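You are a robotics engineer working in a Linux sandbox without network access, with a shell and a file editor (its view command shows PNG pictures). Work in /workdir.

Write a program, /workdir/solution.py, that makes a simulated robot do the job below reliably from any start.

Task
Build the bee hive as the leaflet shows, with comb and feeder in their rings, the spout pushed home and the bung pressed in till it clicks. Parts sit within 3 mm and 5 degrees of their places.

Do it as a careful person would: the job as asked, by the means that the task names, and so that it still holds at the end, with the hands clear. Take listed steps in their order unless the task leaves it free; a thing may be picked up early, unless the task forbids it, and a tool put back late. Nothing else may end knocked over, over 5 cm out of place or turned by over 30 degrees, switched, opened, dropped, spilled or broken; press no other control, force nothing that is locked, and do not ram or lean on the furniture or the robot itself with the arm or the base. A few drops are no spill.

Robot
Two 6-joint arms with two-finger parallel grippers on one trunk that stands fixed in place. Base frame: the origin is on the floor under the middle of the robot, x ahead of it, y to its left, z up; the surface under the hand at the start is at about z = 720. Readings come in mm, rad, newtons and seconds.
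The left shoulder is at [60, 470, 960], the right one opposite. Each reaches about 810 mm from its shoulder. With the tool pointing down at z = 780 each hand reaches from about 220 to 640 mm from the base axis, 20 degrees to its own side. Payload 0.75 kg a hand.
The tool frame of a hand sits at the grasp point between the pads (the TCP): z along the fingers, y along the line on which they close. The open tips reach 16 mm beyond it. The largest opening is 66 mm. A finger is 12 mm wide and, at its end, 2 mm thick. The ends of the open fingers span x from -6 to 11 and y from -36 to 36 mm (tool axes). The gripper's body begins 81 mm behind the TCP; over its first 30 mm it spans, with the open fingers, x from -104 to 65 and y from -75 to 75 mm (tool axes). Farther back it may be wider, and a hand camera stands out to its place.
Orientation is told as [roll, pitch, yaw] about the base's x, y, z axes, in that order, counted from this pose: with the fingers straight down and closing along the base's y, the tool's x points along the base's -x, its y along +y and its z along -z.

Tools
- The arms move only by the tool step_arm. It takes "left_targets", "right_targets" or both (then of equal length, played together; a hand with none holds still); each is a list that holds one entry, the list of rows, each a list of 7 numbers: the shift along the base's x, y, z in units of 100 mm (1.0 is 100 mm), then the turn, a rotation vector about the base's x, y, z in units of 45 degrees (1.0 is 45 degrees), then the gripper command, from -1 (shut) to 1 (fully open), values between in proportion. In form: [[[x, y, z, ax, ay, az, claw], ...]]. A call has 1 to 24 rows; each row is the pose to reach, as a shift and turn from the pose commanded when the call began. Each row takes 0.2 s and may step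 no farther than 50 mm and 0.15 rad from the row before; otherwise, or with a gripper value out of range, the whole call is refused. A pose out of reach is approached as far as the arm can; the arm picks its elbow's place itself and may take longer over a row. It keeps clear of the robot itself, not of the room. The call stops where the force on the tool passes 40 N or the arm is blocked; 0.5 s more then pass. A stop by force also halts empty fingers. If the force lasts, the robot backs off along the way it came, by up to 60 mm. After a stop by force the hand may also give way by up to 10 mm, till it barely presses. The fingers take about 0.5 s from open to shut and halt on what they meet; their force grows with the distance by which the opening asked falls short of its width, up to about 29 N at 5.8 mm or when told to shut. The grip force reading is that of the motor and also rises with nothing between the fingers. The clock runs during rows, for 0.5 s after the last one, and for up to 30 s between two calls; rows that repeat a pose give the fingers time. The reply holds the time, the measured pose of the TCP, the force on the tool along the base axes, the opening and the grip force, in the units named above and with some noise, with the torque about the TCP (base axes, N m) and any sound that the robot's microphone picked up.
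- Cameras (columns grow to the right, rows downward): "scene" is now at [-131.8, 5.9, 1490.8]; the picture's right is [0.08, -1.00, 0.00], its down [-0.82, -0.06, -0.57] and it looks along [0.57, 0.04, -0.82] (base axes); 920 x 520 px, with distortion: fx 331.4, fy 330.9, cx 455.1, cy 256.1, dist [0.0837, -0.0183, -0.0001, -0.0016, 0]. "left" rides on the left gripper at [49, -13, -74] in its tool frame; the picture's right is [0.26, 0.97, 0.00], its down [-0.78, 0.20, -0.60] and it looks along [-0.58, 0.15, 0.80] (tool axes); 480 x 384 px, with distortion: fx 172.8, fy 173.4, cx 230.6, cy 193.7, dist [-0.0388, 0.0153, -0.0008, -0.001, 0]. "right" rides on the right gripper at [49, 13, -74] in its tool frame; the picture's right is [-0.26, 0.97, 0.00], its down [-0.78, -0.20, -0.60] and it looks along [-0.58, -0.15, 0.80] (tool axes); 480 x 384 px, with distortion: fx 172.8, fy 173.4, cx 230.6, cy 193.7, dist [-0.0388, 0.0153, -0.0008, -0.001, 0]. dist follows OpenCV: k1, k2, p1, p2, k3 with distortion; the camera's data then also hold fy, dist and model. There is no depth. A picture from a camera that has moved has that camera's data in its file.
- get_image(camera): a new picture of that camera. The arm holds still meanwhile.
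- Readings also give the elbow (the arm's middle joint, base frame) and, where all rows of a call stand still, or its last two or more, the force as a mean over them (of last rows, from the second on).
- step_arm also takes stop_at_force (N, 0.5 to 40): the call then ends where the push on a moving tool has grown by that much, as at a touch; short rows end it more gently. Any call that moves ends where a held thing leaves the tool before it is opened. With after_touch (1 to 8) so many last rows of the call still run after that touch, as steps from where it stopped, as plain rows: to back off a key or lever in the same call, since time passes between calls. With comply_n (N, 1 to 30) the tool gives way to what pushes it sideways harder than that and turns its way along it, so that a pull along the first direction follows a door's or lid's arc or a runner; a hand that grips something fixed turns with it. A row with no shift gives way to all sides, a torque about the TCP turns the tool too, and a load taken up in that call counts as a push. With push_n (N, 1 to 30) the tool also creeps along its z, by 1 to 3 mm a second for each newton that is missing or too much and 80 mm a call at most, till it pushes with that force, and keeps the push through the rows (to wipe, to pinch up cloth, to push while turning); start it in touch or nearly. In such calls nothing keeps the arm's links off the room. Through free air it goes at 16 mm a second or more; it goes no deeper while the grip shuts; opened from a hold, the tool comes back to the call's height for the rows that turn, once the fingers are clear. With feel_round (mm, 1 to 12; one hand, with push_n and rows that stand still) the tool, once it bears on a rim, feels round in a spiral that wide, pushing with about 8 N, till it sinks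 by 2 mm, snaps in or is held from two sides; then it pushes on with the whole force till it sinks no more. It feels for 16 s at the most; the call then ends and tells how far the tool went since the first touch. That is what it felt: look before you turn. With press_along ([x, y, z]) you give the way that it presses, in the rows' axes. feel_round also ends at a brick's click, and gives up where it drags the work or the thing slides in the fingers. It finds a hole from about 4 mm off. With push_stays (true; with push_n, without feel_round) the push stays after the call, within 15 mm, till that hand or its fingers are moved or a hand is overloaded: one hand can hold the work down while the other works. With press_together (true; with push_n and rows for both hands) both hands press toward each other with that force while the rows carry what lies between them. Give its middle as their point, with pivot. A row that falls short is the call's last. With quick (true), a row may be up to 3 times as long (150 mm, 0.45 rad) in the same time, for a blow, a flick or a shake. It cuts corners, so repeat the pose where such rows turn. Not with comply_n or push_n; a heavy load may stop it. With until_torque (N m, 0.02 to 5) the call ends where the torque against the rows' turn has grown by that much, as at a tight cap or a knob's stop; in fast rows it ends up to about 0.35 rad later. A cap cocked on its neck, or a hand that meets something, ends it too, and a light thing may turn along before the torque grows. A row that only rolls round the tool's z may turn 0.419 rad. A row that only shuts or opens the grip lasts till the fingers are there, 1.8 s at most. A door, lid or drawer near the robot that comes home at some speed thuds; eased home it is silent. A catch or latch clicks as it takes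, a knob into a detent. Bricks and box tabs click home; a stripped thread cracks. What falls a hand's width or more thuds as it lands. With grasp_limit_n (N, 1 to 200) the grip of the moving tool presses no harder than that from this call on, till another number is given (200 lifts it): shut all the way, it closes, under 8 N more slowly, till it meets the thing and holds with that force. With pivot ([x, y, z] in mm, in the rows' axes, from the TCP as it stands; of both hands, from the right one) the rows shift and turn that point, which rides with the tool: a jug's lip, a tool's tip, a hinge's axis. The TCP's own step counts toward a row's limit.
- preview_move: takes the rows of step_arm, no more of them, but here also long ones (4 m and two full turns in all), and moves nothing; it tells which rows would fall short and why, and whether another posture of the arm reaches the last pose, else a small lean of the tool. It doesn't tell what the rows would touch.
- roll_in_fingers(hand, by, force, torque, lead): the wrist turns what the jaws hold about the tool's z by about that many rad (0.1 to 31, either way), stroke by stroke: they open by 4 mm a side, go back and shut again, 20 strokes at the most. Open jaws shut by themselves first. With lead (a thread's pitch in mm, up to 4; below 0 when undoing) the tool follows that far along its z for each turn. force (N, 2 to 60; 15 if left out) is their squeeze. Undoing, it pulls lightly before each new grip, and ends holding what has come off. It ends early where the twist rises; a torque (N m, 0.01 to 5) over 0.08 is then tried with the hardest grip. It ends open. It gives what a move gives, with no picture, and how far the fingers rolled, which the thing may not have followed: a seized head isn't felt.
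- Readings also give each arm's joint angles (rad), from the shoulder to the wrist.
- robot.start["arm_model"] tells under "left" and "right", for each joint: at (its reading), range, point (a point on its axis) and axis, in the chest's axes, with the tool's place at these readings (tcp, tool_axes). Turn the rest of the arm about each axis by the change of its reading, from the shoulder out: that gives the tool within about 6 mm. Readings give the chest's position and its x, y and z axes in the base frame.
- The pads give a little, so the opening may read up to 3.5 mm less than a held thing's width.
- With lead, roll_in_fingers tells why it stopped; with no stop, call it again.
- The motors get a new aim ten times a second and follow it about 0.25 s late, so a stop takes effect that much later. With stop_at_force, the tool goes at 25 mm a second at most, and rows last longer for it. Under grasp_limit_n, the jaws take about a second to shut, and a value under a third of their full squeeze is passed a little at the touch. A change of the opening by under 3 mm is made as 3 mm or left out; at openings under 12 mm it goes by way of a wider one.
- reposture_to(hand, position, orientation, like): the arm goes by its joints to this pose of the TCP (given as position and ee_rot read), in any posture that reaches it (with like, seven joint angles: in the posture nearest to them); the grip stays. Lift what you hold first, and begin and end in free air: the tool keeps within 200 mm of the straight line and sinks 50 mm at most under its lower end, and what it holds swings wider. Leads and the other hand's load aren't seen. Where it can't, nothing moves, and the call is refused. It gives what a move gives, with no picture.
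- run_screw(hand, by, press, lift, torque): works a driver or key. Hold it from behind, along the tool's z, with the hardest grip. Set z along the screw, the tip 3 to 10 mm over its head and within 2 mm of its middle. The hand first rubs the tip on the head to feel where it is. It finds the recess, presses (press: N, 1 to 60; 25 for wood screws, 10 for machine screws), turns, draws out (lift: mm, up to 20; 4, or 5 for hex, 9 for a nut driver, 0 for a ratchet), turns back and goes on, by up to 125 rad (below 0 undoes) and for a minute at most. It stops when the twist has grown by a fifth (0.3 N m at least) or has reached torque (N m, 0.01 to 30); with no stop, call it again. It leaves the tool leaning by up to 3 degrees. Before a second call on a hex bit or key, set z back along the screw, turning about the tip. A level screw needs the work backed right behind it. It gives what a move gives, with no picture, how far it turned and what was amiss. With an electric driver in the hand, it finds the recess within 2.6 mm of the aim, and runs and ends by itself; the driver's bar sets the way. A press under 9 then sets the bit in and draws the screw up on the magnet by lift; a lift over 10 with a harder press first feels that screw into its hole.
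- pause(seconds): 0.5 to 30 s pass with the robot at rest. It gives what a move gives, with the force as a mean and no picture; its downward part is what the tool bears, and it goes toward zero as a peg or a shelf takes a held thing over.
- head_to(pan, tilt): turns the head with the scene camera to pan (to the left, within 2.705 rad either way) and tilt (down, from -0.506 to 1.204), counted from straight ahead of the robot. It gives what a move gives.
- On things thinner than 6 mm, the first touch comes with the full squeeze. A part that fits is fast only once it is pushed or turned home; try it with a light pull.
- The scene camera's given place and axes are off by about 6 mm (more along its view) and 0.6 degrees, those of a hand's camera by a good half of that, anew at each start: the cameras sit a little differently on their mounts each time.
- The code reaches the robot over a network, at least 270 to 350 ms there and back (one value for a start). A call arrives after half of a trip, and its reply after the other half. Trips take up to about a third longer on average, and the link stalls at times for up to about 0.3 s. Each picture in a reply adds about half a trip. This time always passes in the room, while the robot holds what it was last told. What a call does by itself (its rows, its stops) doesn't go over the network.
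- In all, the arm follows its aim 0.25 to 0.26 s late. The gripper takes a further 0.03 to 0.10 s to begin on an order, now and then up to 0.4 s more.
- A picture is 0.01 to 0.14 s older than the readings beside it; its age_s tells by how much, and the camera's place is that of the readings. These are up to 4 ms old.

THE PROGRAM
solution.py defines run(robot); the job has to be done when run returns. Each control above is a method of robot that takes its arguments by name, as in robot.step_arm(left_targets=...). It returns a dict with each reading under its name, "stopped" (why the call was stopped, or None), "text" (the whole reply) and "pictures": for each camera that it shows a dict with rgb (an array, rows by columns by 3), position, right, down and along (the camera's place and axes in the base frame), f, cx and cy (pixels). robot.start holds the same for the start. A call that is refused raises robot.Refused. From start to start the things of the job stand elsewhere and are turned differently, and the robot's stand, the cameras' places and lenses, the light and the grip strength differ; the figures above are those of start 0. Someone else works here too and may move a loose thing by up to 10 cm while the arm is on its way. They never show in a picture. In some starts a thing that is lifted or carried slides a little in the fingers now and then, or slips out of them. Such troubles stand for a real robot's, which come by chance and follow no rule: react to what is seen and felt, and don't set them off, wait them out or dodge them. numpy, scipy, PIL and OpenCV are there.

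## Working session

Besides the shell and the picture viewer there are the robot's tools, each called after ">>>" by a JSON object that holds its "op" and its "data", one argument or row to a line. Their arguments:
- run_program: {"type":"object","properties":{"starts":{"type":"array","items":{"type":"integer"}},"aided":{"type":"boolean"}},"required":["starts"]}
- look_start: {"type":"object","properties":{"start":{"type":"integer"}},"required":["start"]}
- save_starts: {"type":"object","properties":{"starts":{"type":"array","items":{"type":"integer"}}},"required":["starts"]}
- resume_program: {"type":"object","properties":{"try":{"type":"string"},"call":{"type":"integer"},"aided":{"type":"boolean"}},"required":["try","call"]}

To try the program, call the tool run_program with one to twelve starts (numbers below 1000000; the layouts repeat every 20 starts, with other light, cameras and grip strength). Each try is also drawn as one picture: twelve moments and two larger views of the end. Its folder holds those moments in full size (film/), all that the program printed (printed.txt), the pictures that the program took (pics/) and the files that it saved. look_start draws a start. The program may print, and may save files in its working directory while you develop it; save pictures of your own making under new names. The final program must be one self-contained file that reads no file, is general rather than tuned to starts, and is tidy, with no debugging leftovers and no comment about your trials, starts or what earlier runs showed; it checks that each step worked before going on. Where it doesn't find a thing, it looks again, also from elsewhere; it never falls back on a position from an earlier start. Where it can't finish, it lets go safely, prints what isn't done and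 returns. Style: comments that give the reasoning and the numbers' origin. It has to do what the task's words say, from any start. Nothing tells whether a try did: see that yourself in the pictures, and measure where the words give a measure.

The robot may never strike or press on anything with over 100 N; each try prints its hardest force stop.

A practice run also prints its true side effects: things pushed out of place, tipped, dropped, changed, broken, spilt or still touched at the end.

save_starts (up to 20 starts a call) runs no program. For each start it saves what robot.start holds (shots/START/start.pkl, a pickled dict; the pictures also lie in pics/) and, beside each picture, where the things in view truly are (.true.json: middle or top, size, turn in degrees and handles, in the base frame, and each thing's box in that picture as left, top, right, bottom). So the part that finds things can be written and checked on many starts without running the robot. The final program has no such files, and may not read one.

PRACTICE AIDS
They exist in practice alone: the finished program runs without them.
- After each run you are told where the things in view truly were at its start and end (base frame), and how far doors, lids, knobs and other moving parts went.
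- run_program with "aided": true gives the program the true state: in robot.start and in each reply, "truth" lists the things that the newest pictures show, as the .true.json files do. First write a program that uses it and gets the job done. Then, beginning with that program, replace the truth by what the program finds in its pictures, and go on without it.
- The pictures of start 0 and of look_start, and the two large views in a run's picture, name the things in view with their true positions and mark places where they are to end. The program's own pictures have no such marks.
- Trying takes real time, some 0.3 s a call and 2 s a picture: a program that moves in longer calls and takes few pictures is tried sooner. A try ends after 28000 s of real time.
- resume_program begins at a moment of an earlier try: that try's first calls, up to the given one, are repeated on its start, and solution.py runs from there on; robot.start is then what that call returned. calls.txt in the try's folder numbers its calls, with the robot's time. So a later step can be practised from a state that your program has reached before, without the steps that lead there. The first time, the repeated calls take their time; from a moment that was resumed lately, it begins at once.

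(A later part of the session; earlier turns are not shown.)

>>> {"op": "run_program", "data": {
  "starts": [23,34,35,36,38,40,41,42,46,49,50,53],
  "aided": true
}}

```text
start 23: the program ran to its end; ended at 1162 s after 401 calls; force stops 0; side effects: none; picture: runs/026_start23/film.png
truly, at the start (base frame, mm): hive floor middle [496.0, -38.0, 738.0], turned -20.0 degrees; wax comb middle [564.0, 322.0, 744.0], turned -179.0 degrees; blue brood frame middle [440.0, 357.0, 763.0], turned -118.0 degrees; entrance spout middle [399.0, 191.0, 739.0], turned -90.0 degrees; green riser frame middle [561.0, 186.0, 756.0], turned -90.0 degrees; yellow honey frame middle [566.0, -228.0, 753.0], turned -90.0 degrees; yellow honey frame middle [410.0, -327.0, 753.0], turned -96.0 degrees; orange feeder middle [499.0, -491.0, 734.0], turned -118.0 degrees; hive lid middle [565.0, -388.0, 744.0], turned -90.0 degrees; cork bung middle [375.0, -82.0, 734.0], turned 140.0 degrees; brood board middle [486.0, 266.0, 735.0], turned -90.0 degrees; honey board middle [491.0, -307.0, 735.0], turned -90.0 degrees
truly, at the end (base frame, mm): hive floor middle [399.0, -17.0, 738.0], turned -143.0 degrees; blue brood frame middle [408.0, -29.0, 781.0], turned -143.0 degrees; entrance spout middle [366.0, 25.0, 768.0], turned -143.0 degrees; green riser frame middle [408.0, -30.0, 834.0], turned -143.0 degrees; yellow honey frame middle [408.0, -30.0, 916.0], turned 38.0 degrees; yellow honey frame middle [408.0, -30.0, 876.0], turned 38.0 degrees; hive lid middle [408.0, -30.0, 947.0], turned 38.0 degrees; cork bung middle [297.0, -75.0, 734.0], turned 97.0 degrees; corn mill crank middle [510.0, -729.0, 905.0], turned to -0.0 degrees (shut 0.0,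 open 360.0)
truly, parts that move: corn mill crank turns from 0 (shut) to 360 (open) degrees: -0 at the start, -0 to -0 on the way, -0 at the end
Setback: the right arm stopped in row 12 (right hand): the held thing left the tool; the commanded pose is now the measured one
Setback: the spout is not where it was
Setback: the right arm stopped in row 8 (right hand): the held thing left the tool; the commanded pose is now the measured one
Setback: no way to bring the bung to its place
Setback: no way to bring the bung to its place
Setback: no way to bring the bung to its place
Setback: no way to bring the bung to its place
Setback: no way to bring the bung to its place
Not done: the bung
real 4215 s, cpu 2761 s, calls 401 | [400] SETBACK no way to bring the bung to its place

start 34: the program ran to its end; ended at 340 s after 83 calls; force stops 0; side effects: none; picture: runs/026_start34/film.png
truly, at the start (base frame, mm): hive floor middle [511.0, 12.0, 738.0], turned 142.0 degrees; wax comb middle [615.0, 411.0, 744.0], turned -91.0 degrees; blue brood frame middle [491.0, 430.0, 763.0], turned 74.0 degrees; entrance spout middle [450.0, 258.0, 739.0], turned -91.0 degrees; green riser frame middle [605.0, 221.0, 756.0], turned 85.0 degrees; yellow honey frame middle [492.0, -217.0, 753.0], turned -36.0 degrees; yellow honey frame middle [431.0, -408.0, 753.0], turned -139.0 degrees; orange feeder middle [373.0, 30.0, 734.0], turned 90.0 degrees; hive lid middle [625.0, -425.0, 743.0], turned 11.0 degrees; cork bung middle [374.0, 86.0, 734.0], turned 54.0 degrees; honey board middle [545.0, -265.0, 735.0], turned -90.0 degrees; brood board middle [538.0, 332.0, 735.0], turned -91.0 degrees
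truly, at the end (base frame, mm): hive floor middle [511.0, 12.0, 738.0], turned 142.0 degrees; wax comb middle [615.0, 411.0, 744.0], turned -91.0 degrees; blue brood frame middle [491.0, 430.0, 763.0], turned 74.0 degrees; entrance spout middle [450.0, 258.0, 739.0], turned -91.0 degrees; green riser frame middle [605.0, 221.0, 756.0], turned 85.0 degrees; yellow honey frame middle [492.0, -217.0, 753.0], turned -36.0 degrees; yellow honey frame middle [431.0, -408.0, 753.0], turned -139.0 degrees; orange feeder middle [373.0, 30.0, 734.0], turned 90.0 degrees; hive lid middle [625.0, -425.0, 743.0], turned 11.0 degrees; cork bung middle [467.0, 136.0, 734.0], turned 113.0 degrees; corn mill crank middle [560.0, -679.0, 905.0], turned to -0.0 degrees (shut 0.0, open 360.0)
truly, parts that move: corn mill crank turns from 0 (shut) to 360 (open) degrees: -0 at the start, -0 to -0 on the way, -0 at the end
Setback: the feeder is not where it was
Setback: the feeder is not where it was
Setback: the feeder is not where it was
Setback: the feeder is not where it was
Setback: the feeder is not where it was
Setback: the feeder is not where it was
Not done: making room, the floor, the comb, the blue frame, the spout, the green frame, the first yellow frame, the second yellow frame, the feeder, the lid, the bung
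real 483 s, cpu 114 s, calls 83 | [82] SETBACK the feeder is not where it was

start 35: the program ran to its end; ended at 716 s after 207 calls; force stops 0; side effects: none; picture: runs/026_start35/film.png
truly, at the start (base frame, mm): hive floor middle [487.0, -39.0, 738.0], turned 60.0 degrees; wax comb middle [596.0, 345.0, 744.0], turned 102.0 degrees; blue brood frame middle [377.0, 354.0, 763.0], turned 82.0 degrees; entrance spout middle [413.0, 171.0, 739.0], turned -95.0 degrees; green riser frame middle [534.0, 182.0, 756.0], turned -71.0 degrees; yellow honey frame middle [569.0, -243.0, 753.0], turned -91.0 degrees; yellow honey frame middle [370.0, -353.0, 753.0], turned -20.0 degrees; orange feeder middle [368.0, -225.0, 742.0], turned 84.0 degrees; hive lid middle [566.0, -403.0, 744.0], turned -91.0 degrees; cork bung middle [343.0, -134.0, 734.0], turned -167.0 degrees; brood board middle [505.0, 239.0, 735.0], turned -95.0 degrees; honey board middle [493.0, -322.0, 735.0], turned -91.0 degrees
truly, at the end (base frame, mm): hive floor middle [414.0, -31.0, 738.0], turned -146.0 degrees; wax comb middle [473.0, 411.0, 742.0], turned -131.0 degrees; blue brood frame middle [377.0, 354.0, 763.0], turned 82.0 degrees; entrance spout middle [413.0, 171.0, 739.0], turned -95.0 degrees; green riser frame middle [550.0, 206.0, 756.0], turned -60.0 degrees; yellow honey frame middle [569.0, -243.0, 753.0], turned -91.0 degrees; yellow honey frame middle [370.0, -353.0, 753.0], turned -20.0 degrees; orange feeder middle [368.0, -225.0, 742.0], turned 84.0 degrees; hive lid middle [566.0, -403.0, 744.0], turned -91.0 degrees; cork bung middle [473.0, -286.0, 742.0], turned 153.0 degrees; corn mill crank middle [510.0, -729.0, 905.0], turned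 to -0.0 degrees (shut 0.0, open 360.0); honey board middle [493.0, -322.0, 735.0], turned -91.0 degrees
truly, parts that move: corn mill crank turns from 0 (shut) to 360 (open) degrees: -0 at the start, -0 to -0 on the way, -0 at the end; mailer left inner wall turns from 90 (shut) to 0 (open) degrees: 0 at the start, 0 to 0 on the way, 0 at the end
Setback: the comb slips from the fingers
Setback: the left arm stopped in row 6 (left hand): the held thing left the tool; the commanded pose is now the measured one
Setback: no way to bring the comb to its place
Setback: no way to bring the comb to its place
Setback: no way to bring the comb to its place
Setback: no way to bring the comb to its place
Not done: the comb, the blue frame, the spout, the green frame, the first yellow frame, the second yellow frame, the feeder, the lid, the bung
real 969 s, cpu 305 s, calls 207 | [206] SETBACK no way to bring the comb to its place

start 36: the program ran to its end; ended at 851 s after 358 calls; force stops 0; side effects: none; picture: runs/026_start36/film.png
truly, at the start (base frame, mm): hive floor middle [542.0, 76.0, 738.0], turned -97.0 degrees; wax comb middle [585.0, 377.0, 744.0], turned 110.0 degrees; blue brood frame middle [463.0, 426.0, 763.0], turned 6.0 degrees; entrance spout middle [382.0, 264.0, 739.0], turned -95.0 degrees; green riser frame middle [497.0, 267.0, 756.0], turned 84.0 degrees; yellow honey frame middle [563.0, -100.0, 753.0], turned 157.0 degrees; yellow honey frame middle [390.0, -316.0, 753.0], turned -94.0 degrees; orange feeder middle [415.0, -164.0, 742.0], turned 168.0 degrees; hive lid middle [589.0, -348.0, 742.0], turned -168.0 degrees; cork bung middle [306.0, -128.0, 734.0], turned -55.0 degrees; brood board middle [475.0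, 331.0, 735.0], turned -95.0 degrees; honey board middle [505.0, -175.0, 735.0], turned -92.0 degrees
truly, at the end (base frame, mm): hive floor middle [407.0, 86.0, 738.0], turned -137.0 degrees; blue brood frame middle [417.0, 75.0, 781.0], turned -137.0 degrees; entrance spout middle [370.0, 125.0, 768.0], turned -137.0 degrees; green riser frame middle [417.0, 75.0, 834.0], turned 43.0 degrees; yellow honey frame middle [418.0, 75.0, 916.0], turned -137.0 degrees; yellow honey frame middle [417.0, 75.0, 876.0], turned -137.0 degrees; hive lid middle [418.0, 75.0, 947.0], turned 43.0 degrees; cork bung middle [418.0, 75.0, 949.0], turned -15.0 degrees; corn mill crank middle [510.0, -629.0, 905.0], turned to -0.0 degrees (shut 0.0, open 360.0); brood board middle [475.0, 331.0, 735.0], turned -95.0 degrees
truly, parts that move: corn mill crank turns from 0 (shut) to 360 (open) degrees: -0 at the start, -0 to -0 on the way, -0 at the end
The hive is built.
real 1092 s, cpu 104 s, calls 358 | [357]   miss bung [ 0.2  0.1 -0.3] 0.17

start 38: the program ran to its end; ended at 859 s after 362 calls; force stops 0; side effects: none; picture: runs/026_start38/film.png
truly, at the start (base frame, mm): hive floor middle [420.0, -157.0, 738.0], turned 106.0 degrees; wax comb middle [540.0, 239.0, 744.0], turned 83.0 degrees; blue brood frame middle [408.0, 266.0, 763.0], turned 56.0 degrees; entrance spout middle [341.0, 70.0, 739.0], turned -99.0 degrees; green riser frame middle [475.0, 32.0, 756.0], turned -1.0 degrees; yellow honey frame middle [507.0, -368.0, 753.0], turned -91.0 degrees; yellow honey frame middle [348.0, -591.0, 753.0], turned -164.0 degrees; orange feeder middle [296.0, -336.0, 742.0], turned -108.0 degrees; hive lid middle [504.0, -528.0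, 744.0], turned -91.0 degrees; cork bung middle [581.0, -207.0, 734.0], turned -175.0 degrees; honey board middle [430.0, -447.0, 735.0], turned -91.0 degrees; brood board middle [439.0, 130.0, 735.0], turned -99.0 degrees
truly, at the end (base frame, mm): hive floor middle [346.0, -142.0, 738.0], turned -158.0 degrees; blue brood frame middle [352.0, -156.0, 781.0], turned -158.0 degrees; entrance spout middle [326.0, -92.0, 768.0], turned -158.0 degrees; green riser frame middle [353.0, -156.0, 834.0], turned 22.0 degrees; yellow honey frame middle [353.0, -155.0, 916.0], turned 22.0 degrees; yellow honey frame middle [353.0, -156.0, 876.0], turned -158.0 degrees; hive lid middle [353.0, -154.0, 947.0], turned 22.0 degrees; cork bung middle [353.0, -154.0, 949.0], turned -134.0 degrees; honey board middle [430.0, -447.0, 735.0], turned -91.0 degrees; corn mill crank middle [460.0, -829.0, 905.0], turned to -0.0 degrees (shut 0.0, open 360.0)
truly, parts that move: corn mill crank turns from 0 (shut) to 360 (open) degrees: -0 at the start, -0 to -0 on the way, -0 at the end
The hive is built.
real 1154 s, cpu 144 s, calls 362 | [361]   miss bung [ 0.1  0.  -0.4] 0.26

start 40: the program ran to its end; ended at 1037 s after 445 calls; force stops 0; side effects: none; picture: runs/026_start40/film.png
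truly, at the start (base frame, mm): hive floor middle [509.0, 53.0, 738.0], turned 38.0 degrees; wax comb middle [582.0, 379.0, 744.0], turned 74.0 degrees; blue brood frame middle [426.0, 515.0, 762.0], turned 117.0 degrees; entrance spout middle [403.0, 266.0, 739.0], turned -92.0 degrees; green riser frame middle [565.0, 257.0, 756.0], turned -92.0 degrees; yellow honey frame middle [556.0, -146.0, 753.0], turned -89.0 degrees; yellow honey frame middle [401.0, -309.0, 753.0], turned -89.0 degrees; orange feeder middle [348.0, 22.0, 734.0], turned -127.0 degrees; hive lid middle [558.0, -346.0, 744.0], turned -101.0 degrees; cork bung middle [333.0, -184.0, 742.0], turned -111.0 degrees; honey board middle [483.0, -227.0, 735.0], turned -89.0 degrees; brood board middle [492.0, 339.0, 735.0], turned -92.0 degrees
truly, at the end (base frame, mm): hive floor middle [383.0, 60.0, 738.0], turned -135.0 degrees; blue brood frame middle [394.0, 50.0, 781.0], turned -134.0 degrees; entrance spout middle [345.0, 98.0, 768.0], turned -134.0 degrees; green riser frame middle [394.0, 51.0, 834.0], turned -134.0 degrees; yellow honey frame middle [394.0, 51.0, 876.0], turned -134.0 degrees; yellow honey frame middle [394.0, 51.0, 916.0], turned -134.0 degrees; hive lid middle [394.0, 52.0, 947.0], turned 46.0 degrees; cork bung middle [394.0, 52.0, 949.0], turned 168.0 degrees; corn mill crank middle [510.0, -629.0, 905.0], turned to -0.0 degrees (shut 0.0, open 360.0); brood board middle [492.0, 339.0, 735.0], turned -92.0 degrees
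truly, parts that move: corn mill crank turns from 0 (shut) to 360 (open) degrees: -0 at the start, -0 to -0 on the way, -0 at the end
The hive is built.
real 1355 s, cpu 116 s, calls 445 | [444]   miss bung [ 0.1 -0.2 -0.8] 0.36

start 41: the program ran to its end; ended at 675 s after 270 calls; force stops 0; side effects: none; picture: runs/026_start41/film.png
truly, at the start (base frame, mm): hive floor middle [513.0, -39.0, 738.0], turned -90.0 degrees; wax comb middle [577.0, 289.0, 744.0], turned 177.0 degrees; blue brood frame middle [421.0, 400.0, 761.0], turned 111.0 degrees; entrance spout middle [379.0, 148.0, 739.0], turned -91.0 degrees; green riser frame middle [513.0, 139.0, 756.0], turned 154.0 degrees; yellow honey frame middle [540.0, -197.0, 753.0], turned 88.0 degrees; yellow honey frame middle [384.0, -314.0, 753.0], turned 95.0 degrees; orange feeder middle [648.0, -96.0, 734.0], turned 117.0 degrees; hive lid middle [426.0, -479.0, 743.0], turned -82.0 degrees; cork bung middle [393.0, -95.0, 734.0], turned -122.0 degrees; brood board middle [468.0, 221.0, 735.0], turned -91.0 degrees; honey board middle [488.0, -315.0, 735.0], turned -92.0 degrees
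truly, at the end (base frame, mm): hive floor middle [394.0, -36.0, 738.0], turned -150.0 degrees; wax comb middle [403.0, -48.0, 762.0], turned 158.0 degrees; blue brood frame middle [402.0, -50.0, 781.0], turned -150.0 degrees; entrance spout middle [368.0, 147.0, 739.0], turned -88.0 degrees; green riser frame middle [515.0, 157.0, 756.0], turned -159.0 degrees; yellow honey frame middle [540.0, -197.0, 753.0], turned 88.0 degrees; yellow honey frame middle [384.0, -314.0, 753.0], turned 95.0 degrees; orange feeder middle [648.0, -96.0, 734.0], turned 117.0 degrees; hive lid middle [426.0, -479.0, 743.0], turned -82.0 degrees; cork bung middle [361.0, -200.0, 742.0], turned -124.0 degrees; corn mill crank middle [510.0, -729.0, 905.0], turned to -0.0 degrees (shut 0.0, open 360.0); honey board middle [488.0, -315.0, 735.0], turned -92.0 degrees
truly, parts that move: corn mill crank turns from 0 (shut) to 360 (open) degrees: -0 at the start, -0 to -0 on the way, -0 at the end
Setback: the spout is not to be seen in the hand
Setback: the spout is not to be seen in the hand
Setback: the spout is not to be seen in the hand
Setback: the spout is not to be seen in the hand
Setback: the spout is not to be seen in the hand
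Setback: the spout is not to be seen in the hand
Not done: the spout, the green frame, the first yellow frame, the second yellow frame, the feeder, the lid, the bung
real 805 s, cpu 100 s, calls 270 | [268] grip left (34,) 33.90 0.00

start 42: the program ran to its end; ended at 784 s after 328 calls; force stops 0; side effects: none; picture: runs/026_start42/film.png
truly, at the start (base frame, mm): hive floor middle [477.0, -47.0, 738.0], turned -110.0 degrees; wax comb middle [585.0, 308.0, 744.0], turned 74.0 degrees; blue brood frame middle [397.0, 325.0, 763.0], turned 44.0 degrees; entrance spout middle [402.0, 201.0, 739.0], turned -97.0 degrees; green riser frame middle [562.0, 177.0, 756.0], turned -97.0 degrees; yellow honey frame middle [553.0, -234.0, 753.0], turned -85.0 degrees; yellow honey frame middle [386.0, -499.0, 752.0], turned 6.0 degrees; orange feeder middle [612.0, -112.0, 734.0], turned -74.0 degrees; hive lid middle [566.0, -393.0, 744.0], turned -85.0 degrees; cork bung middle [393.0, -237.0, 742.0], turned -70.0 degrees; honey board middle [485.0, -320.0, 735.0], turned -85.0 degrees; brood board middle [497.0, 265.0, 735.0], turned -97.0 degrees
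truly, at the end (base frame, mm): hive floor middle [406.0, -18.0, 738.0], turned -144.0 degrees; blue brood frame middle [415.0, -30.0, 781.0], turned -143.0 degrees; entrance spout middle [374.0, 24.0, 768.0], turned -143.0 degrees; green riser frame middle [415.0, -30.0, 834.0], turned -143.0 degrees; yellow honey frame middle [415.0, -30.0, 876.0], turned 37.0 degrees; yellow honey frame middle [415.0, -29.0, 916.0], turned -143.0 degrees; hive lid middle [416.0, -29.0, 947.0], turned 37.0 degrees; cork bung middle [416.0, -29.0, 949.0], turned -109.0 degrees; corn mill crank middle [510.0, -729.0, 905.0], turned to -0.0 degrees (shut 0.0, open 360.0); honey board middle [485.0, -320.0, 735.0], turned -85.0 degrees
truly, parts that move: corn mill crank turns from 0 (shut) to 360 (open) degrees: -0 at the start, -0 to -0 on the way, -0 at the end
The hive is built.
real 1118 s, cpu 100 s, calls 328 | [327]   miss bung [ 0.1  0.1 -0.6] 0.14

start 46: the program ran to its end; ended at 1867 s after 564 calls; force stops 0; side effects: none; picture: runs/026_start46/film.png
truly, at the start (base frame, mm): hive floor middle [534.0, -64.0, 738.0], turned -77.0 degrees; wax comb middle [597.0, 294.0, 744.0], turned 86.0 degrees; blue brood frame middle [360.0, 377.0, 762.0], turned 7.0 degrees; entrance spout middle [410.0, 174.0, 739.0], turned -89.0 degrees; green riser frame middle [572.0, 172.0, 756.0], turned -89.0 degrees; yellow honey frame middle [559.0, -261.0, 753.0], turned -94.0 degrees; yellow honey frame middle [389.0, -394.0, 753.0], turned 80.0 degrees; orange feeder middle [346.0, -280.0, 742.0], turned -75.0 degrees; hive lid middle [549.0, -421.0, 744.0], turned -94.0 degrees; cork bung middle [386.0, -98.0, 734.0], turned -8.0 degrees;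 brood board middle [496.0, 251.0, 735.0], turned -89.0 degrees; honey board middle [479.0, -336.0, 735.0], turned -94.0 degrees
truly, at the end (base frame, mm): hive floor middle [407.0, -47.0, 738.0], turned -142.0 degrees; blue brood frame middle [416.0, -59.0, 781.0], turned -142.0 degrees; entrance spout middle [374.0, -5.0, 768.0], turned -142.0 degrees; green riser frame middle [416.0, -58.0, 834.0], turned -142.0 degrees; yellow honey frame middle [416.0, -58.0, 876.0], turned -142.0 degrees; yellow honey frame middle [415.0, -58.0, 916.0], turned -142.0 degrees; hive lid middle [414.0, -58.0, 947.0], turned 38.0 degrees; cork bung middle [150.0, -70.0, 60.0], turned -88.0 degrees; corn mill crank middle [510.0, -729.0, 905.0], turned to -0.0 degrees (shut 0.0, open 360.0); honey board middle [479.0, -336.0, 735.0], turned -94.0 degrees
truly, parts that move: corn mill crank turns from 0 (shut) to 360 (open) degrees: -0 at the start, -0 to -0 on the way, -0 at the end; mailer left inner wall turns from 90 (shut) to 0 (open) degrees: 0 at the start, 0 to 0 on the way, 0 at the end
Setback: the right arm stopped in row 5 (right hand): the held thing left the tool; the commanded pose is now the measured one
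Setback: the bung is nowhere to be seen
Setback: the bung is nowhere to be seen
Setback: the bung is nowhere to be seen
Setback: the bung is nowhere to be seen
Setback: the bung is nowhere to be seen
Not done: the bung
real 2735 s, cpu 629 s, calls 564 | [564] SETBACK the bung is nowhere to be seen

start 49: the program ran to its end; ended at 1170 s after 456 calls; force stops 0; side effects: none; picture: runs/026_start49/film.png
truly, at the start (base frame, mm): hive floor middle [552.0, -5.0, 738.0], turned -58.0 degrees; wax comb middle [597.0, 346.0, 744.0], turned -91.0 degrees; blue brood frame middle [425.0, 335.0, 763.0], turned -69.0 degrees; entrance spout middle [433.0, 192.0, 739.0], turned -91.0 degrees; green riser frame middle [595.0, 186.0, 756.0], turned -91.0 degrees; yellow honey frame middle [581.0, -223.0, 753.0], turned -93.0 degrees; yellow honey frame middle [381.0, -393.0, 753.0], turned -159.0 degrees; orange feeder middle [347.0, -87.0, 734.0], turned 172.0 degrees; hive lid middle [563.0, -396.0, 744.0], turned 84.0 degrees; cork bung middle [491.0, -156.0, 742.0], turned 168.0 degrees; brood board middle [521.0, 267.0, 735.0], turned -91.0 degrees
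truly, at the end (base frame, mm): hive floor middle [415.0, -12.0, 738.0], turned -142.0 degrees; blue brood frame middle [425.0, -23.0, 781.0], turned -141.0 degrees; entrance spout middle [382.0, 30.0, 768.0], turned -141.0 degrees; green riser frame middle [425.0, -24.0, 834.0], turned -141.0 degrees; yellow honey frame middle [426.0, -24.0, 916.0], turned -142.0 degrees; yellow honey frame middle [425.0, -24.0, 876.0], turned 38.0 degrees; hive lid middle [426.0, -24.0, 947.0], turned 38.0 degrees; cork bung middle [425.0, -25.0, 956.0], turned 140.0 degrees; corn mill crank middle [510.0, -729.0, 905.0], turned to -0.0 degrees (shut 0.0, open 360.0)
truly, parts that move: corn mill crank turns from 0 (shut) to 360 (open) degrees: -0 at the start, -0 to -0 on the way, -0 at the end
Setback: the bung has not clicked
Setback: the bung is not where it was
Setback: the bung is not where it was
Setback: no way to bring the bung to its place
Setback: no way to bring the bung to its place
Setback: the bung is not where it was
Not done: the bung
real 2774 s, cpu 1085 s, calls 456 | [455] SETBACK the bung is not where it was

start 50: the program ran to its end; ended at 1567 s after 708 calls; force stops 0; side effects: none; picture: runs/026_start50/film.png
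truly, at the start (base frame, mm): hive floor middle [489.0, -1.0, 738.0], turned 86.0 degrees; wax comb middle [578.0, 329.0, 744.0], turned 156.0 degrees; blue brood frame middle [410.0, 319.0, 763.0], turned 11.0 degrees; entrance spout middle [400.0, 194.0, 739.0], turned -90.0 degrees; green riser frame middle [523.0, 153.0, 756.0], turned -180.0 degrees; yellow honey frame middle [565.0, -234.0, 753.0], turned -88.0 degrees; yellow honey frame middle [379.0, -440.0, 753.0], turned 86.0 degrees; orange feeder middle [326.0, -67.0, 734.0], turned -73.0 degrees; hive lid middle [570.0, -394.0, 744.0], turned -88.0 degrees; cork bung middle [382.0, -186.0, 742.0], turned 116.0 degrees; honey board middle [492.0, -316.0, 735.0], turned -88.0 degrees; brood board middle [487.0, 269.0, 735.0], turned -90.0 degrees
truly, at the end (base frame, mm): hive floor middle [406.0, -21.0, 738.0], turned -145.0 degrees; blue brood frame middle [415.0, -33.0, 781.0], turned -145.0 degrees; entrance spout middle [376.0, 24.0, 768.0], turned -147.0 degrees; green riser frame middle [415.0, -33.0, 834.0], turned -146.0 degrees; yellow honey frame middle [416.0, -33.0, 916.0], turned 34.0 degrees; yellow honey frame middle [415.0, -33.0, 876.0], turned -146.0 degrees; orange feeder middle [416.0, -32.0, 910.0], turned 14.0 degrees; hive lid middle [297.0, -165.0, 738.0], turned -62.0 degrees; cork bung middle [298.0, -164.0, 744.0], turned 71.0 degrees; corn mill crank middle [510.0, -729.0, 905.0], turned to -0.0 degrees (shut 0.0, open 360.0); honey board middle [493.0, -316.0, 735.0], turned -88.0 degrees
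truly, parts that move: corn mill crank turns from 0 (shut) to 360 (open) degrees: -0 at the start, -0 to -0 on the way, -0 at the end
Setback: the second yellow frame is not where it was
Setback: the bung does not find its hole
Setback: the right arm stopped in row 5 (right hand): the held thing left the tool; the commanded pose is now the measured one
Setback: the bung is not where it was
Setback: the right arm cannot go straight there
Setback: the bung does not find its hole
Setback: the bung does not find its hole
Not done: the bung
real 2538 s, cpu 227 s, calls 708 | [706] grip right (39.6,) 38.40 0.10

start 53: the program ran to its end; ended at 807 s after 351 calls; force stops 0; side effects: none; picture: runs/026_start53/film.png
truly, at the start (base frame, mm): hive floor middle [414.0, -176.0, 738.0], turned 90.0 degrees; wax comb middle [523.0, 247.0, 744.0], turned -92.0 degrees; blue brood frame middle [341.0, 245.0, 763.0], turned -70.0 degrees; entrance spout middle [364.0, 50.0, 739.0], turned -88.0 degrees; green riser frame middle [526.0, 50.0, 756.0], turned -88.0 degrees; yellow honey frame middle [494.0, -348.0, 753.0], turned -84.0 degrees; yellow honey frame middle [351.0, -580.0, 753.0], turned 119.0 degrees; orange feeder middle [389.0, -382.0, 742.0], turned -119.0 degrees; hive lid middle [511.0, -508.0, 744.0], turned -84.0 degrees; cork bung middle [297.0, -143.0, 734.0], turned 76.0 degrees; honey board middle [428.0, -436.0, 735.0], turned -84.0 degrees; brood board middle [449.0, 128.0, 735.0], turned -88.0 degrees
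truly, at the end (base frame, mm): hive floor middle [355.0, -150.0, 738.0], turned -149.0 degrees; blue brood frame middle [364.0, -163.0, 781.0], turned -149.0 degrees; entrance spout middle [329.0, -104.0, 768.0], turned -149.0 degrees; green riser frame middle [364.0, -163.0, 834.0], turned -149.0 degrees; yellow honey frame middle [364.0, -164.0, 916.0], turned 30.0 degrees; yellow honey frame middle [364.0, -164.0, 876.0], turned -149.0 degrees; hive lid middle [364.0, -164.0, 947.0], turned 30.0 degrees; cork bung middle [364.0, -164.0, 949.0], turned 96.0 degrees; honey board middle [428.0, -436.0, 735.0], turned -84.0 degrees; corn mill crank middle [460.0, -829.0, 905.0], turned to -0.0 degrees (shut 0.0, open 360.0)
truly, parts that move: corn mill crank turns from 0 (shut) to 360 (open) degrees: -0 at the start, -0 to -0 on the way, -0 at the end; mailer left inner wall turns from 90 (shut) to 0 (open) degrees: 0 at the start, 0 to 0 on the way, 0 at the end
The hive is built.
real 998 s, cpu 103 s, calls 351 | [350]   miss bung [ 0.   0.1 -0.4] 0.21
```

```bash
cd /workdir/dev; grep -c CRASH ../runs/026*/notes.txt | tr '\n' ' '; echo; ./n.sh 026_start34 0 70 all | grep -i -E "feeder|step|SETB" | head -40; echo; ./n.sh 026_start41 120 165 all | head -70
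```

```text
../runs/026_start23/notes.txt:0 ../runs/026_start34/notes.txt:0 ../runs/026_start35/notes.txt:0 ../runs/026_start36/notes.txt:0 ../runs/026_start38/notes.txt:0 ../runs/026_start40/notes.txt:0 ../runs/026_start41/notes.txt:0 ../runs/026_start42/notes.txt:0 ../runs/026_start46/notes.txt:0 ../runs/026_start49/notes.txt:0 ../runs/026_start50/notes.txt:0 ../runs/026_start53/notes.txt:0 
[6] === step 0 survey t=10 cpu=19
[30]   track right feeder FAIL met 0.14 sc 0.08 sh 1.00 chi -1
[30]   search right feeder [(0.55, [378.0, 17.0, 724.0], 1), (0.53, [377.0, 17.0, 724.0], 1)]
[30]   track right feeder ok met 0.56 sc 0.63 sh 1.00 chi 0 r [ 0.5  2.1 -0.7] [-0.4  0.2  5.5]
[30]   track right feeder ok met 0.55 sc 0.61 sh 1.00 chi 0 r [ 0.8  2.2 -0.9] [-0.4  0.1 10.8]
[30]   track right feeder ok met 0.55 sc 0.63 sh 1.00 chi 0 r [ 0.3  2.6 -0.8] [-0.3  0.2  5.7]
[30]   track right feeder ok met 0.55 sc 0.62 sh 1.00 chi 0 r [ 2.8  4.9 -0.8] [-0.5 -0.  12.5]
[42] === step 1 clear_site t=162 cpu=71
[44]   track right feeder FAIL met 0.24 sc 0.30 sh 1.00 chi -1
[44]   search right feeder [(0.56, [374.0, 19.0, 724.0], 1), (0.55, [374.0, 18.0, 724.0], 1)]
[44]   track right feeder ok met 0.53 sc 0.63 sh 1.00 chi 1 r [ 4.4  0.8 -1.4] [-0.4  0.2 -1.1]
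[44]   track right feeder ok met 0.52 sc 0.64 sh 1.00 chi 1 r [ 4.   2.  -1.2] [0.8 0.4 0.2]
[44]   track right feeder ok met 0.37 sc 0.63 sh 1.00 chi 6 r [ 3.9  1.5 -4.3] [-1.   3.3  2.7]
[44]   track right feeder ok met 0.56 sc 0.63 sh 1.00 chi 0 r [ 1.6 -0.7 -1. ] [-0.1 -0.3 -0. ]
[44] plan feeder right 0.19 G [ 0.  0. 28.] z [ 0.34  0.   -0.94] goal [ 605. -151.  728.]
[44] plan feeder left 1.61 G [-3.  0. 27.] z [ 0.64  0.   -0.77] goal [620. 104. 720.]
[44] plan feeder left 0.00 G [ 2. -3. 27.] z [ 0. -0. -1.] goal [470. 209. 728.]
[44] plan feeder right 1.04 G [-3.  0. 27.] z [ 0.64  0.   -0.77] goal [620. -76. 720.]
[44] plan feeder right 0.26 G [ 2.  0. 27.] z [ 0.17  0.   -0.98] goal [ 410. -151.  728.]
[47]   track left feeder FAIL met 0.15 sc 0.10 sh 1.00 chi -1
[47]   search left feeder [(0.47, [349.0, 39.0, 724.0], 1), (0.45, [349.0, 38.0, 724.0], 1)]
[47]   track left feeder ok met 0.50 sc 0.41 sh 1.00 chi 1 r [-1.1  0.1  1.7] [-1.1  2.6 -0.1]
[47]   track left feeder ok met 0.50 sc 0.41 sh 1.00 chi 1 r [-1.   0.9  1.7] [-1.1  2.6 -0.1]
[47]   track left feeder ok met 0.51 sc 0.41 sh 1.00 chi 1 r [-1.5 -0.5  1.7] [-1.   2.5 -0.1]
[47] SETBACK the feeder is not where it was
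[49] === step 1 clear_site t=198 cpu=79
[51]   track right feeder FAIL met 0.25 sc 0.42 sh 1.00 chi -1
[51]   search right feeder [(0.59, [373.0, 19.0, 724.0], 1), (0.58, [373.0, 19.0, 724.0], 1)]
[51]   track right feeder ok met 0.55 sc 0.62 sh 1.00 chi 0 r [ 2.7  0.7 -0.4] [-0.7  0.6 -0. ]
[51]   track right feeder ok met 0.55 sc 0.62 sh 1.00 chi 0 r [ 2.7  0.2 -0.5] [-0.7  0.6 -0. ]
[51]   track right feeder ok met 0.55 sc 0.63 sh 1.00 chi 0 r [ 3.1  0.3 -0.4] [-0.7  0.6 -0. ]
[51]   track right feeder ok met 0.55 sc 0.63 sh 1.00 chi 0 r [ 2.8  0.1 -0.5] [-0.8  0.5  0. ]
[51] plan feeder right 0.19 G [ 0.  0. 28.] z [ 0.34  0.   -0.94] goal [ 605. -151.  728.]
[51] plan feeder left 1.61 G [-3.  0. 27.] z [ 0.64  0.   -0.77] goal [620. 104. 720.]
[51] plan feeder left 0.00 G [ 2. -3. 27.] z [ 0. -0. -1.] goal [470. 209. 728.]
[51] plan feeder right 1.04 G [-3.  0. 27.] z [ 0.64  0.   -0.77] goal [620. -76. 720.]
[51] plan feeder right 0.24 G [ 2.  0. 27.] z [ 0.17  0.   -0.98] goal [ 410. -151.  728.]
[54]   track left feeder FAIL met 0.19 sc 0.11 sh 1.00 chi -1
[54]   search left feeder [(0.47, [349.0, 38.0, 724.0], 1), (0.46, [350.0, 38.0, 724.0], 1)]
[54]   track left feeder ok met 0.50 sc 0.41 sh 1.00 chi 0 r [-0.5  1.4  0.5] [-0.4  1.3 -0. ]

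[121]   track left spout ok met 0.40 sc 0.51 sh 0.72 chi 2 r [-0.9 -0.8 -0.3] [ 0.5 -0.8  0. ]
[122]   settle left True [ 0.2  0.3 -1.5]
[124] grip left (0, 10) 20.60 8.80
[127] grip left (34,) 34.30 0.00
[128] plan spout left 0.74 G [ 9.  0. 35.] z [-0.98  0.   -0.17] goal [376. 149. 739.]
[128] plan spout left 0.74 G [ 9.  0. 35.] z [-0.98  0.   -0.17] goal [376. 149. 739.]
[128] plan spout left 0.67 G [ 9.  0. 35.] z [-0.98  0.   -0.17] goal [377.  -7. 769.]
[130]   track left spout ok met 0.47 sc 0.58 sh 1.00 chi 2 r [-2.5  0.5 -3.9] [-0.  -0.2  0.7]
[131]   settle left True [-0.1 -0.5  2.5]
[132]   settle left True [1.  0.9 0.4]
[133] grip left (0, 200) 20.60 33.40
[136]   track right blue frame ok met 0.68 sc 0.61 sh 0.78 chi 1 r [-0.1  0.6  0.4] [ 0.1  0.3 -0.2]
[138]   track right blue frame ok met 0.68 sc 0.60 sh 0.77 chi 0 r [-0.1  0.3  0.2] [ 0.   0.2 -0.1]
[138]   track right spout FAIL met 0.00 sc 0.00 sh 0.00 chi -1
[138]   track right spout FAIL met 0.00 sc 0.01 sh 0.05 chi -1
[138]   track right spout FAIL met 0.00 sc 0.00 sh 0.03 chi -1
[139]   track left spout FAIL met 0.00 sc 0.01 sh 0.10 chi -1
[139]   track left spout FAIL met 0.00 sc 0.01 sh 0.09 chi -1
[139]   track left spout FAIL met 0.00 sc 0.01 sh 0.08 chi -1
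[139] SETBACK the spout is not to be seen in the hand
[140]   miss spout [-0.9 -0.8 35.6] 0.23
[144]   track left spout FAIL met 0.00 sc 0.01 sh 0.11 chi -1
[144]   track left spout FAIL met 0.17 sc 0.08 sh 0.15 chi -1
[144]   track left spout FAIL met 0.00 sc 0.01 sh 0.12 chi -1
[147] grip left (34,) 33.60 0.10
[150] === step 5 ('spout',) t=372 cpu=60
[152]   track left spout ok met 0.39 sc 0.47 sh 1.00 chi 1 r [ 0.8 -0.1  1.9] [-2.6 -0.7  0. ]
[152]   miss spout [-29.5  81.4 134.1] 56.64
[152] plan spout left 0.75 G [ 9.  0. 35.] z [-0.98  0.   -0.17] goal [378. 149. 739.]
[152] plan spout left 0.75 G [ 9.  0. 35.] z [-0.98  0.   -0.17] goal [378. 149. 739.]
[152] plan spout left 0.67 G [ 9.  0. 35.] z [-0.98  0.   -0.17] goal [377.  -8. 769.]
[154]   track left spout ok met 0.45 sc 0.57 sh 1.00 chi 1 r [-1.8  0.2 -0.1] [-0.9  0.   0.2]
[155]   settle left True [ 1.5 -0.7  0.7]
[156]   settle left True [ 0.4 -0.1  0. ]
[157] grip left (0, 200) 19.90 32.90
[160]   track right blue frame ok met 0.69 sc 0.60 sh 0.78 chi 0 r [-0.1  0.2  0.1] [ 0.1  0.1 -0. ]
[162]   track right blue frame ok met 0.71 sc 0.59 sh 0.77 chi 0 r [-0.1  0.1  0.1] [-0.   0.1 -0. ]
[162]   track right spout FAIL met 0.00 sc 0.00 sh 0.00 chi -1
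[162]   track right spout FAIL met 0.00 sc 0.01 sh 0.04 chi -1
[162]   track right spout FAIL met 0.00 sc 0.00 sh 0.03 chi -1
[163]   track left spout FAIL met 0.00 sc 0.00 sh 0.00 chi -1
[163]   track left spout FAIL met 0.00 sc 0.01 sh 0.07 chi -1
[163]   track left spout FAIL met 0.00 sc 0.01 sh 0.06 chi -1
[163] SETBACK the spout is not to be seen in the hand
[164]   miss spout [-0.6 -0.7 35.1] 0.21
```

```bash
cd /workdir/dev; ./n.sh 026_start34 0 42 all | head -70; for s in 42 53 36; do grep -A14 "plan spout.*76[89]" ../runs/026_start$s/notes.txt | grep -E "spout" | head -6 | cut -c1-120; echo; done
```

```text
[2]   track left left ok met 0.76 sc 0.44 sh 1.00 chi 5 r [-3.3 -0.3  5.8] [0.2 0.1 0.2]
[3]   track right right ok met 0.77 sc 0.52 sh 1.00 chi 3 r [ 3.   2.9 -1.3] [0.1 0.5 0.1]
[6] === step 0 survey t=10 cpu=19
[8]   track left blue frame ok met 0.24 sc 0.33 sh 0.90 chi 33 r [ 14.2 -37.1  13.7] [-8.6 -1.  -3.4]
[10]   track left green frame FAIL met 0.50 sc 0.50 sh 0.88 chi 69 r [-29.8   8.3   9.5] [ 4.3  3.7 -5.2]
[10]   search left green frame [(0.3, [559.0, 185.0, 724.0], 1), (0.27, [564.0, 184.0, 724.0], 1)]
[10]   track left green frame ok met 0.52 sc 0.50 sh 0.80 chi 11 r [-2.3 -0.4 13.7] [-4.6 -3.7 -1.7]
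[10]   track left green frame ok met 0.52 sc 0.50 sh 0.80 chi 11 r [-1.8 -6.1 13.7] [-4.6 -3.7 -1.7]
[12]   track left floor FAIL met 0.58 sc 0.54 sh 0.97 chi 128 r [ 15.5   4.5 -12.7] [ 1.2 -6.1 -2. ]
[12]   search left floor [(0.21, [458.0, 4.0, 724.0], 1), (0.19, [447.0, 9.0, 724.0], 1)]
[12]   track left floor FAIL met 0.33 sc 0.29 sh 0.97 chi -1
[14]   track left comb ok met 0.25 sc 0.46 sh 1.00 chi 34 r [  0.2 -18.3  -3. ] [-3.7  2.1 10.2]
[17]   track left spout FAIL met 0.44 sc 0.47 sh 1.00 chi 44 r [-1.3  9.7 -6. ] [-5.  -3.9 -2.9]
[17]   search left spout [(0.44, [449.0, 262.0, 735.0], 0), (0.44, [450.0, 262.0, 735.0], 0)]
[17]   track left spout ok met 0.44 sc 0.46 sh 1.00 chi 6 r [-1.2 -1.8 -0.2] [-3.5 -3.7  0. ]
[17]   track left spout ok met 0.42 sc 0.48 sh 1.00 chi 4 r [ 2.9 -1.6  0.4] [-3.5 -3.8 -0.5]
[17]   track left spout ok met 0.42 sc 0.47 sh 1.00 chi 20 r [-9.5  5.6 -0.6] [ 5.8 -3.9  4.6]
[17]   track left spout ok met 0.42 sc 0.48 sh 1.00 chi 5 r [-5.1  1.2 -0.8] [2.5 4.  0.9]
[19]   track left bung FAIL met 0.11 sc 0.10 sh 1.00 chi -1
[19]   search left bung [(0.23, [326.0, 121.0, 724.0], 1), (0.23, [326.0, 121.0, 724.0], 1)]
[19]   track left bung FAIL met 0.22 sc 0.38 sh 1.00 chi -1
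[19]   track left bung FAIL met 0.23 sc 0.38 sh 1.00 chi -1
[22]   track right lid ok met 0.48 sc 0.68 sh 0.85 chi 25 r [32.3 -1.6 -2.5] [ 3.5 -0.9 -3.6]
[24]   track right first yellow frame FAIL met 0.58 sc 0.67 sh 0.93 chi 55 r [10.5 -0.5 13.3] [ 3.8  3.2 -0.3]
[24]   search right first yellow frame [(0.33, [409.0, -398.0, 724.0], 1), (0.32, [410.0, -398.0, 724.0], 1)]
[24]   track right first yellow frame ok met 0.59 sc 0.68 sh 0.93 chi 33 r [ 4.9  8.5 13.3] [-3.8 -3.4  0.8]
[24]   track right first yellow frame ok met 0.59 sc 0.68 sh 0.93 chi 33 r [ 5.7  7.8 13.3] [-3.8 -3.3 -0.2]
[24]   track right first yellow frame FAIL met 0.59 sc 0.68 sh 0.93 chi 36 r [  1.5 -11.3  13.3] [3.6 3.6 7.3]
[24]   track right first yellow frame FAIL met 0.59 sc 0.68 sh 0.93 chi 38 r [ 10.2 -11.4  13.3] [ 3.5  3.7 11.3]
[26]   track right second yellow frame FAIL met 0.26 sc 0.37 sh 0.97 chi -1
[26]   search right second yellow frame [(0.58, [492.0, -233.0, 724.0], 1), (0.57, [492.0, -233.0, 724.0], 1)]
[26]   track right second yellow frame ok met 0.55 sc 0.58 sh 0.98 chi 8 r [ 1.1  0.5 -2.6] [ 1.6  0.1 -0.2]
[26]   track right second yellow frame ok met 0.55 sc 0.58 sh 0.98 chi 8 r [ 0.6  0.6 -2.6] [ 1.6  0.1 -0.2]
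[26]   track right second yellow frame ok met 0.55 sc 0.58 sh 0.98 chi 8 r [ 0.9  0.9 -2.6] [ 1.6  0.1 -0.2]
[26]   track right second yellow frame ok met 0.55 sc 0.59 sh 0.97 chi 8 r [-0.7  0.8 -2.7] [ 1.4  0.2 -4.1]
[28]   track right floor FAIL met 0.27 sc 0.42 sh 0.91 chi 56 r [-17.8   2.5  -1.6] [ 1.6  2.9 -1.4]
[28]   search right floor [(0.36, [492.0, -10.0, 724.0], 1), (0.34, [491.0, -21.0, 724.0], 1)]
[28]   track right floor ok met 0.67 sc 0.62 sh 0.92 chi 21 r [-6.9 -2.5 -7.6] [ 1.9 -0.4  2.1]
[28]   track right floor ok met 0.67 sc 0.62 sh 0.91 chi 22 r [ -0.5 -11.3  -7.6] [ 1.9 -0.4  1.1]
[28]   track right floor ok met 0.67 sc 0.62 sh 0.91 chi 21 r [-7.2 -4.6 -7.6] [ 1.9 -0.4 -0.4]
[28]   track right floor ok met 0.66 sc 0.62 sh 0.92 chi 23 r [ -7.4 -11.   -7.5] [ 2.  -0.4 -0.4]
[30]   track right feeder FAIL met 0.14 sc 0.08 sh 1.00 chi -1
[30]   search right feeder [(0.55, [378.0, 17.0, 724.0], 1), (0.53, [377.0, 17.0, 724.0], 1)]
[30]   track right feeder ok met 0.56 sc 0.63 sh 1.00 chi 0 r [ 0.5  2.1 -0.7] [-0.4  0.2  5.5]
[30]   track right feeder ok met 0.55 sc 0.61 sh 1.00 chi 0 r [ 0.8  2.2 -0.9] [-0.4  0.1 10.8]
[30]   track right feeder ok met 0.55 sc 0.63 sh 1.00 chi 0 r [ 0.3  2.6 -0.8] [-0.3  0.2  5.7]
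[30]   track right feeder ok met 0.55 sc 0.62 sh 1.00 chi 0 r [ 2.8  4.9 -0.8] [-0.5 -0.  12.5]
[33]   track left bung FAIL met 0.11 sc 0.11 sh 1.00 chi -1
[33]   search left bung [(0.21, [347.0, 126.0, 724.0], 1), (0.2, [347.0, 127.0, 724.0], 1)]
[33]   track left bung FAIL met 0.18 sc 0.35 sh 1.00 chi -1
[33]   track left bung FAIL met 0.18 sc 0.33 sh 1.00 chi -1
[36]   track right bung FAIL met 0.15 sc 0.23 sh 1.00 chi -1
[36]   search right bung [(0.22, [349.0, 74.0, 724.0], 1), (0.22, [349.0, 74.0, 724.0], 1)]
[36]   track right bung FAIL met 0.17 sc 0.31 sh 1.00 chi -1
[36]   track right bung FAIL met 0.19 sc 0.28 sh 1.00 chi -1
[40]   track left bung FAIL met 0.24 sc 0.38 sh 1.00 chi -1
[40]   search left bung [(0.34, [439.0, 144.0, 724.0], 1), (0.32, [491.0, 87.0, 724.0], 1)]
[40]   track left bung ok met 0.30 sc 0.41 sh 1.00 chi 3 r [-1.3 -0.6  3.3] [-0.6  3.   4.7]
[40]   track left bung FAIL met 0.25 sc 0.42 sh 0.78 chi -1
[40]   track left bung FAIL met 0.20 sc 0.27 sh 0.83 chi -1
[40]   track left bung FAIL met 0.21 sc 0.42 sh 0.71 chi -1
[42] === step 1 clear_site t=162 cpu=71
[109] plan spout left 0.73 G [ 9.  0. 35.] z [-0.98  0.   -0.17] goal [396.  13. 768.]
[111]   track left spout ok met 0.46 sc 0.50 sh 1.00 chi 1 r [-1.9 -0.  -2.8] [ 0.  -0.4  0. ]
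[120]   track right spout FAIL met 0.36 sc 0.10 sh 0.74 chi -1 r [0. 0. 0.] [0. 0. 0.]
[120]   track right spout FAIL met 0.36 sc 0.10 sh 0.72 chi -1 r [0. 0. 0.] [0. 0. 0.]
[120]   track right spout ok met 0.39 sc 0.09 sh 0.74 chi 5 r [-3.6  8.5 -0.4] [ 5.   3.4 -3.7]
[121]   track left spout ok met 0.71 sc 0.30 sh 0.21 chi 1 r [ 2.  -1.6  1.2] [-1.7 -3.1 -2.8]

[132] plan spout left 0.84 G [10.  0. 37.] z [-0.94  0.   -0.34] goal [ 338. -118.  769.]
[134]   track left spout ok met 0.62 sc 0.53 sh 1.00 chi 1 r [-1.4 -0.6 -1.9] [ 0.4  0.2 -0.1]
[143]   track right spout FAIL met 0.00 sc 0.00 sh 0.03 chi -1 r [0. 0. 0.] [0. 0. 0.]
[143]   track right spout FAIL met 0.00 sc 0.01 sh 0.10 chi -1 r [0. 0. 0.] [0. 0. 0.]
[143]   track right spout FAIL met 0.00 sc 0.01 sh 0.06 chi -1 r [0. 0. 0.] [0. 0. 0.]
[144]   track left spout ok met 0.66 sc 0.35 sh 0.38 chi 0 r [ 0.4  0.8 -0.7] [ 0.9 -0.3  0.1]
```

```bash
cd /workdir/dev; python3 rp.py 026_start41 138:blue 139:spout -f
```

```text
(no output)
```

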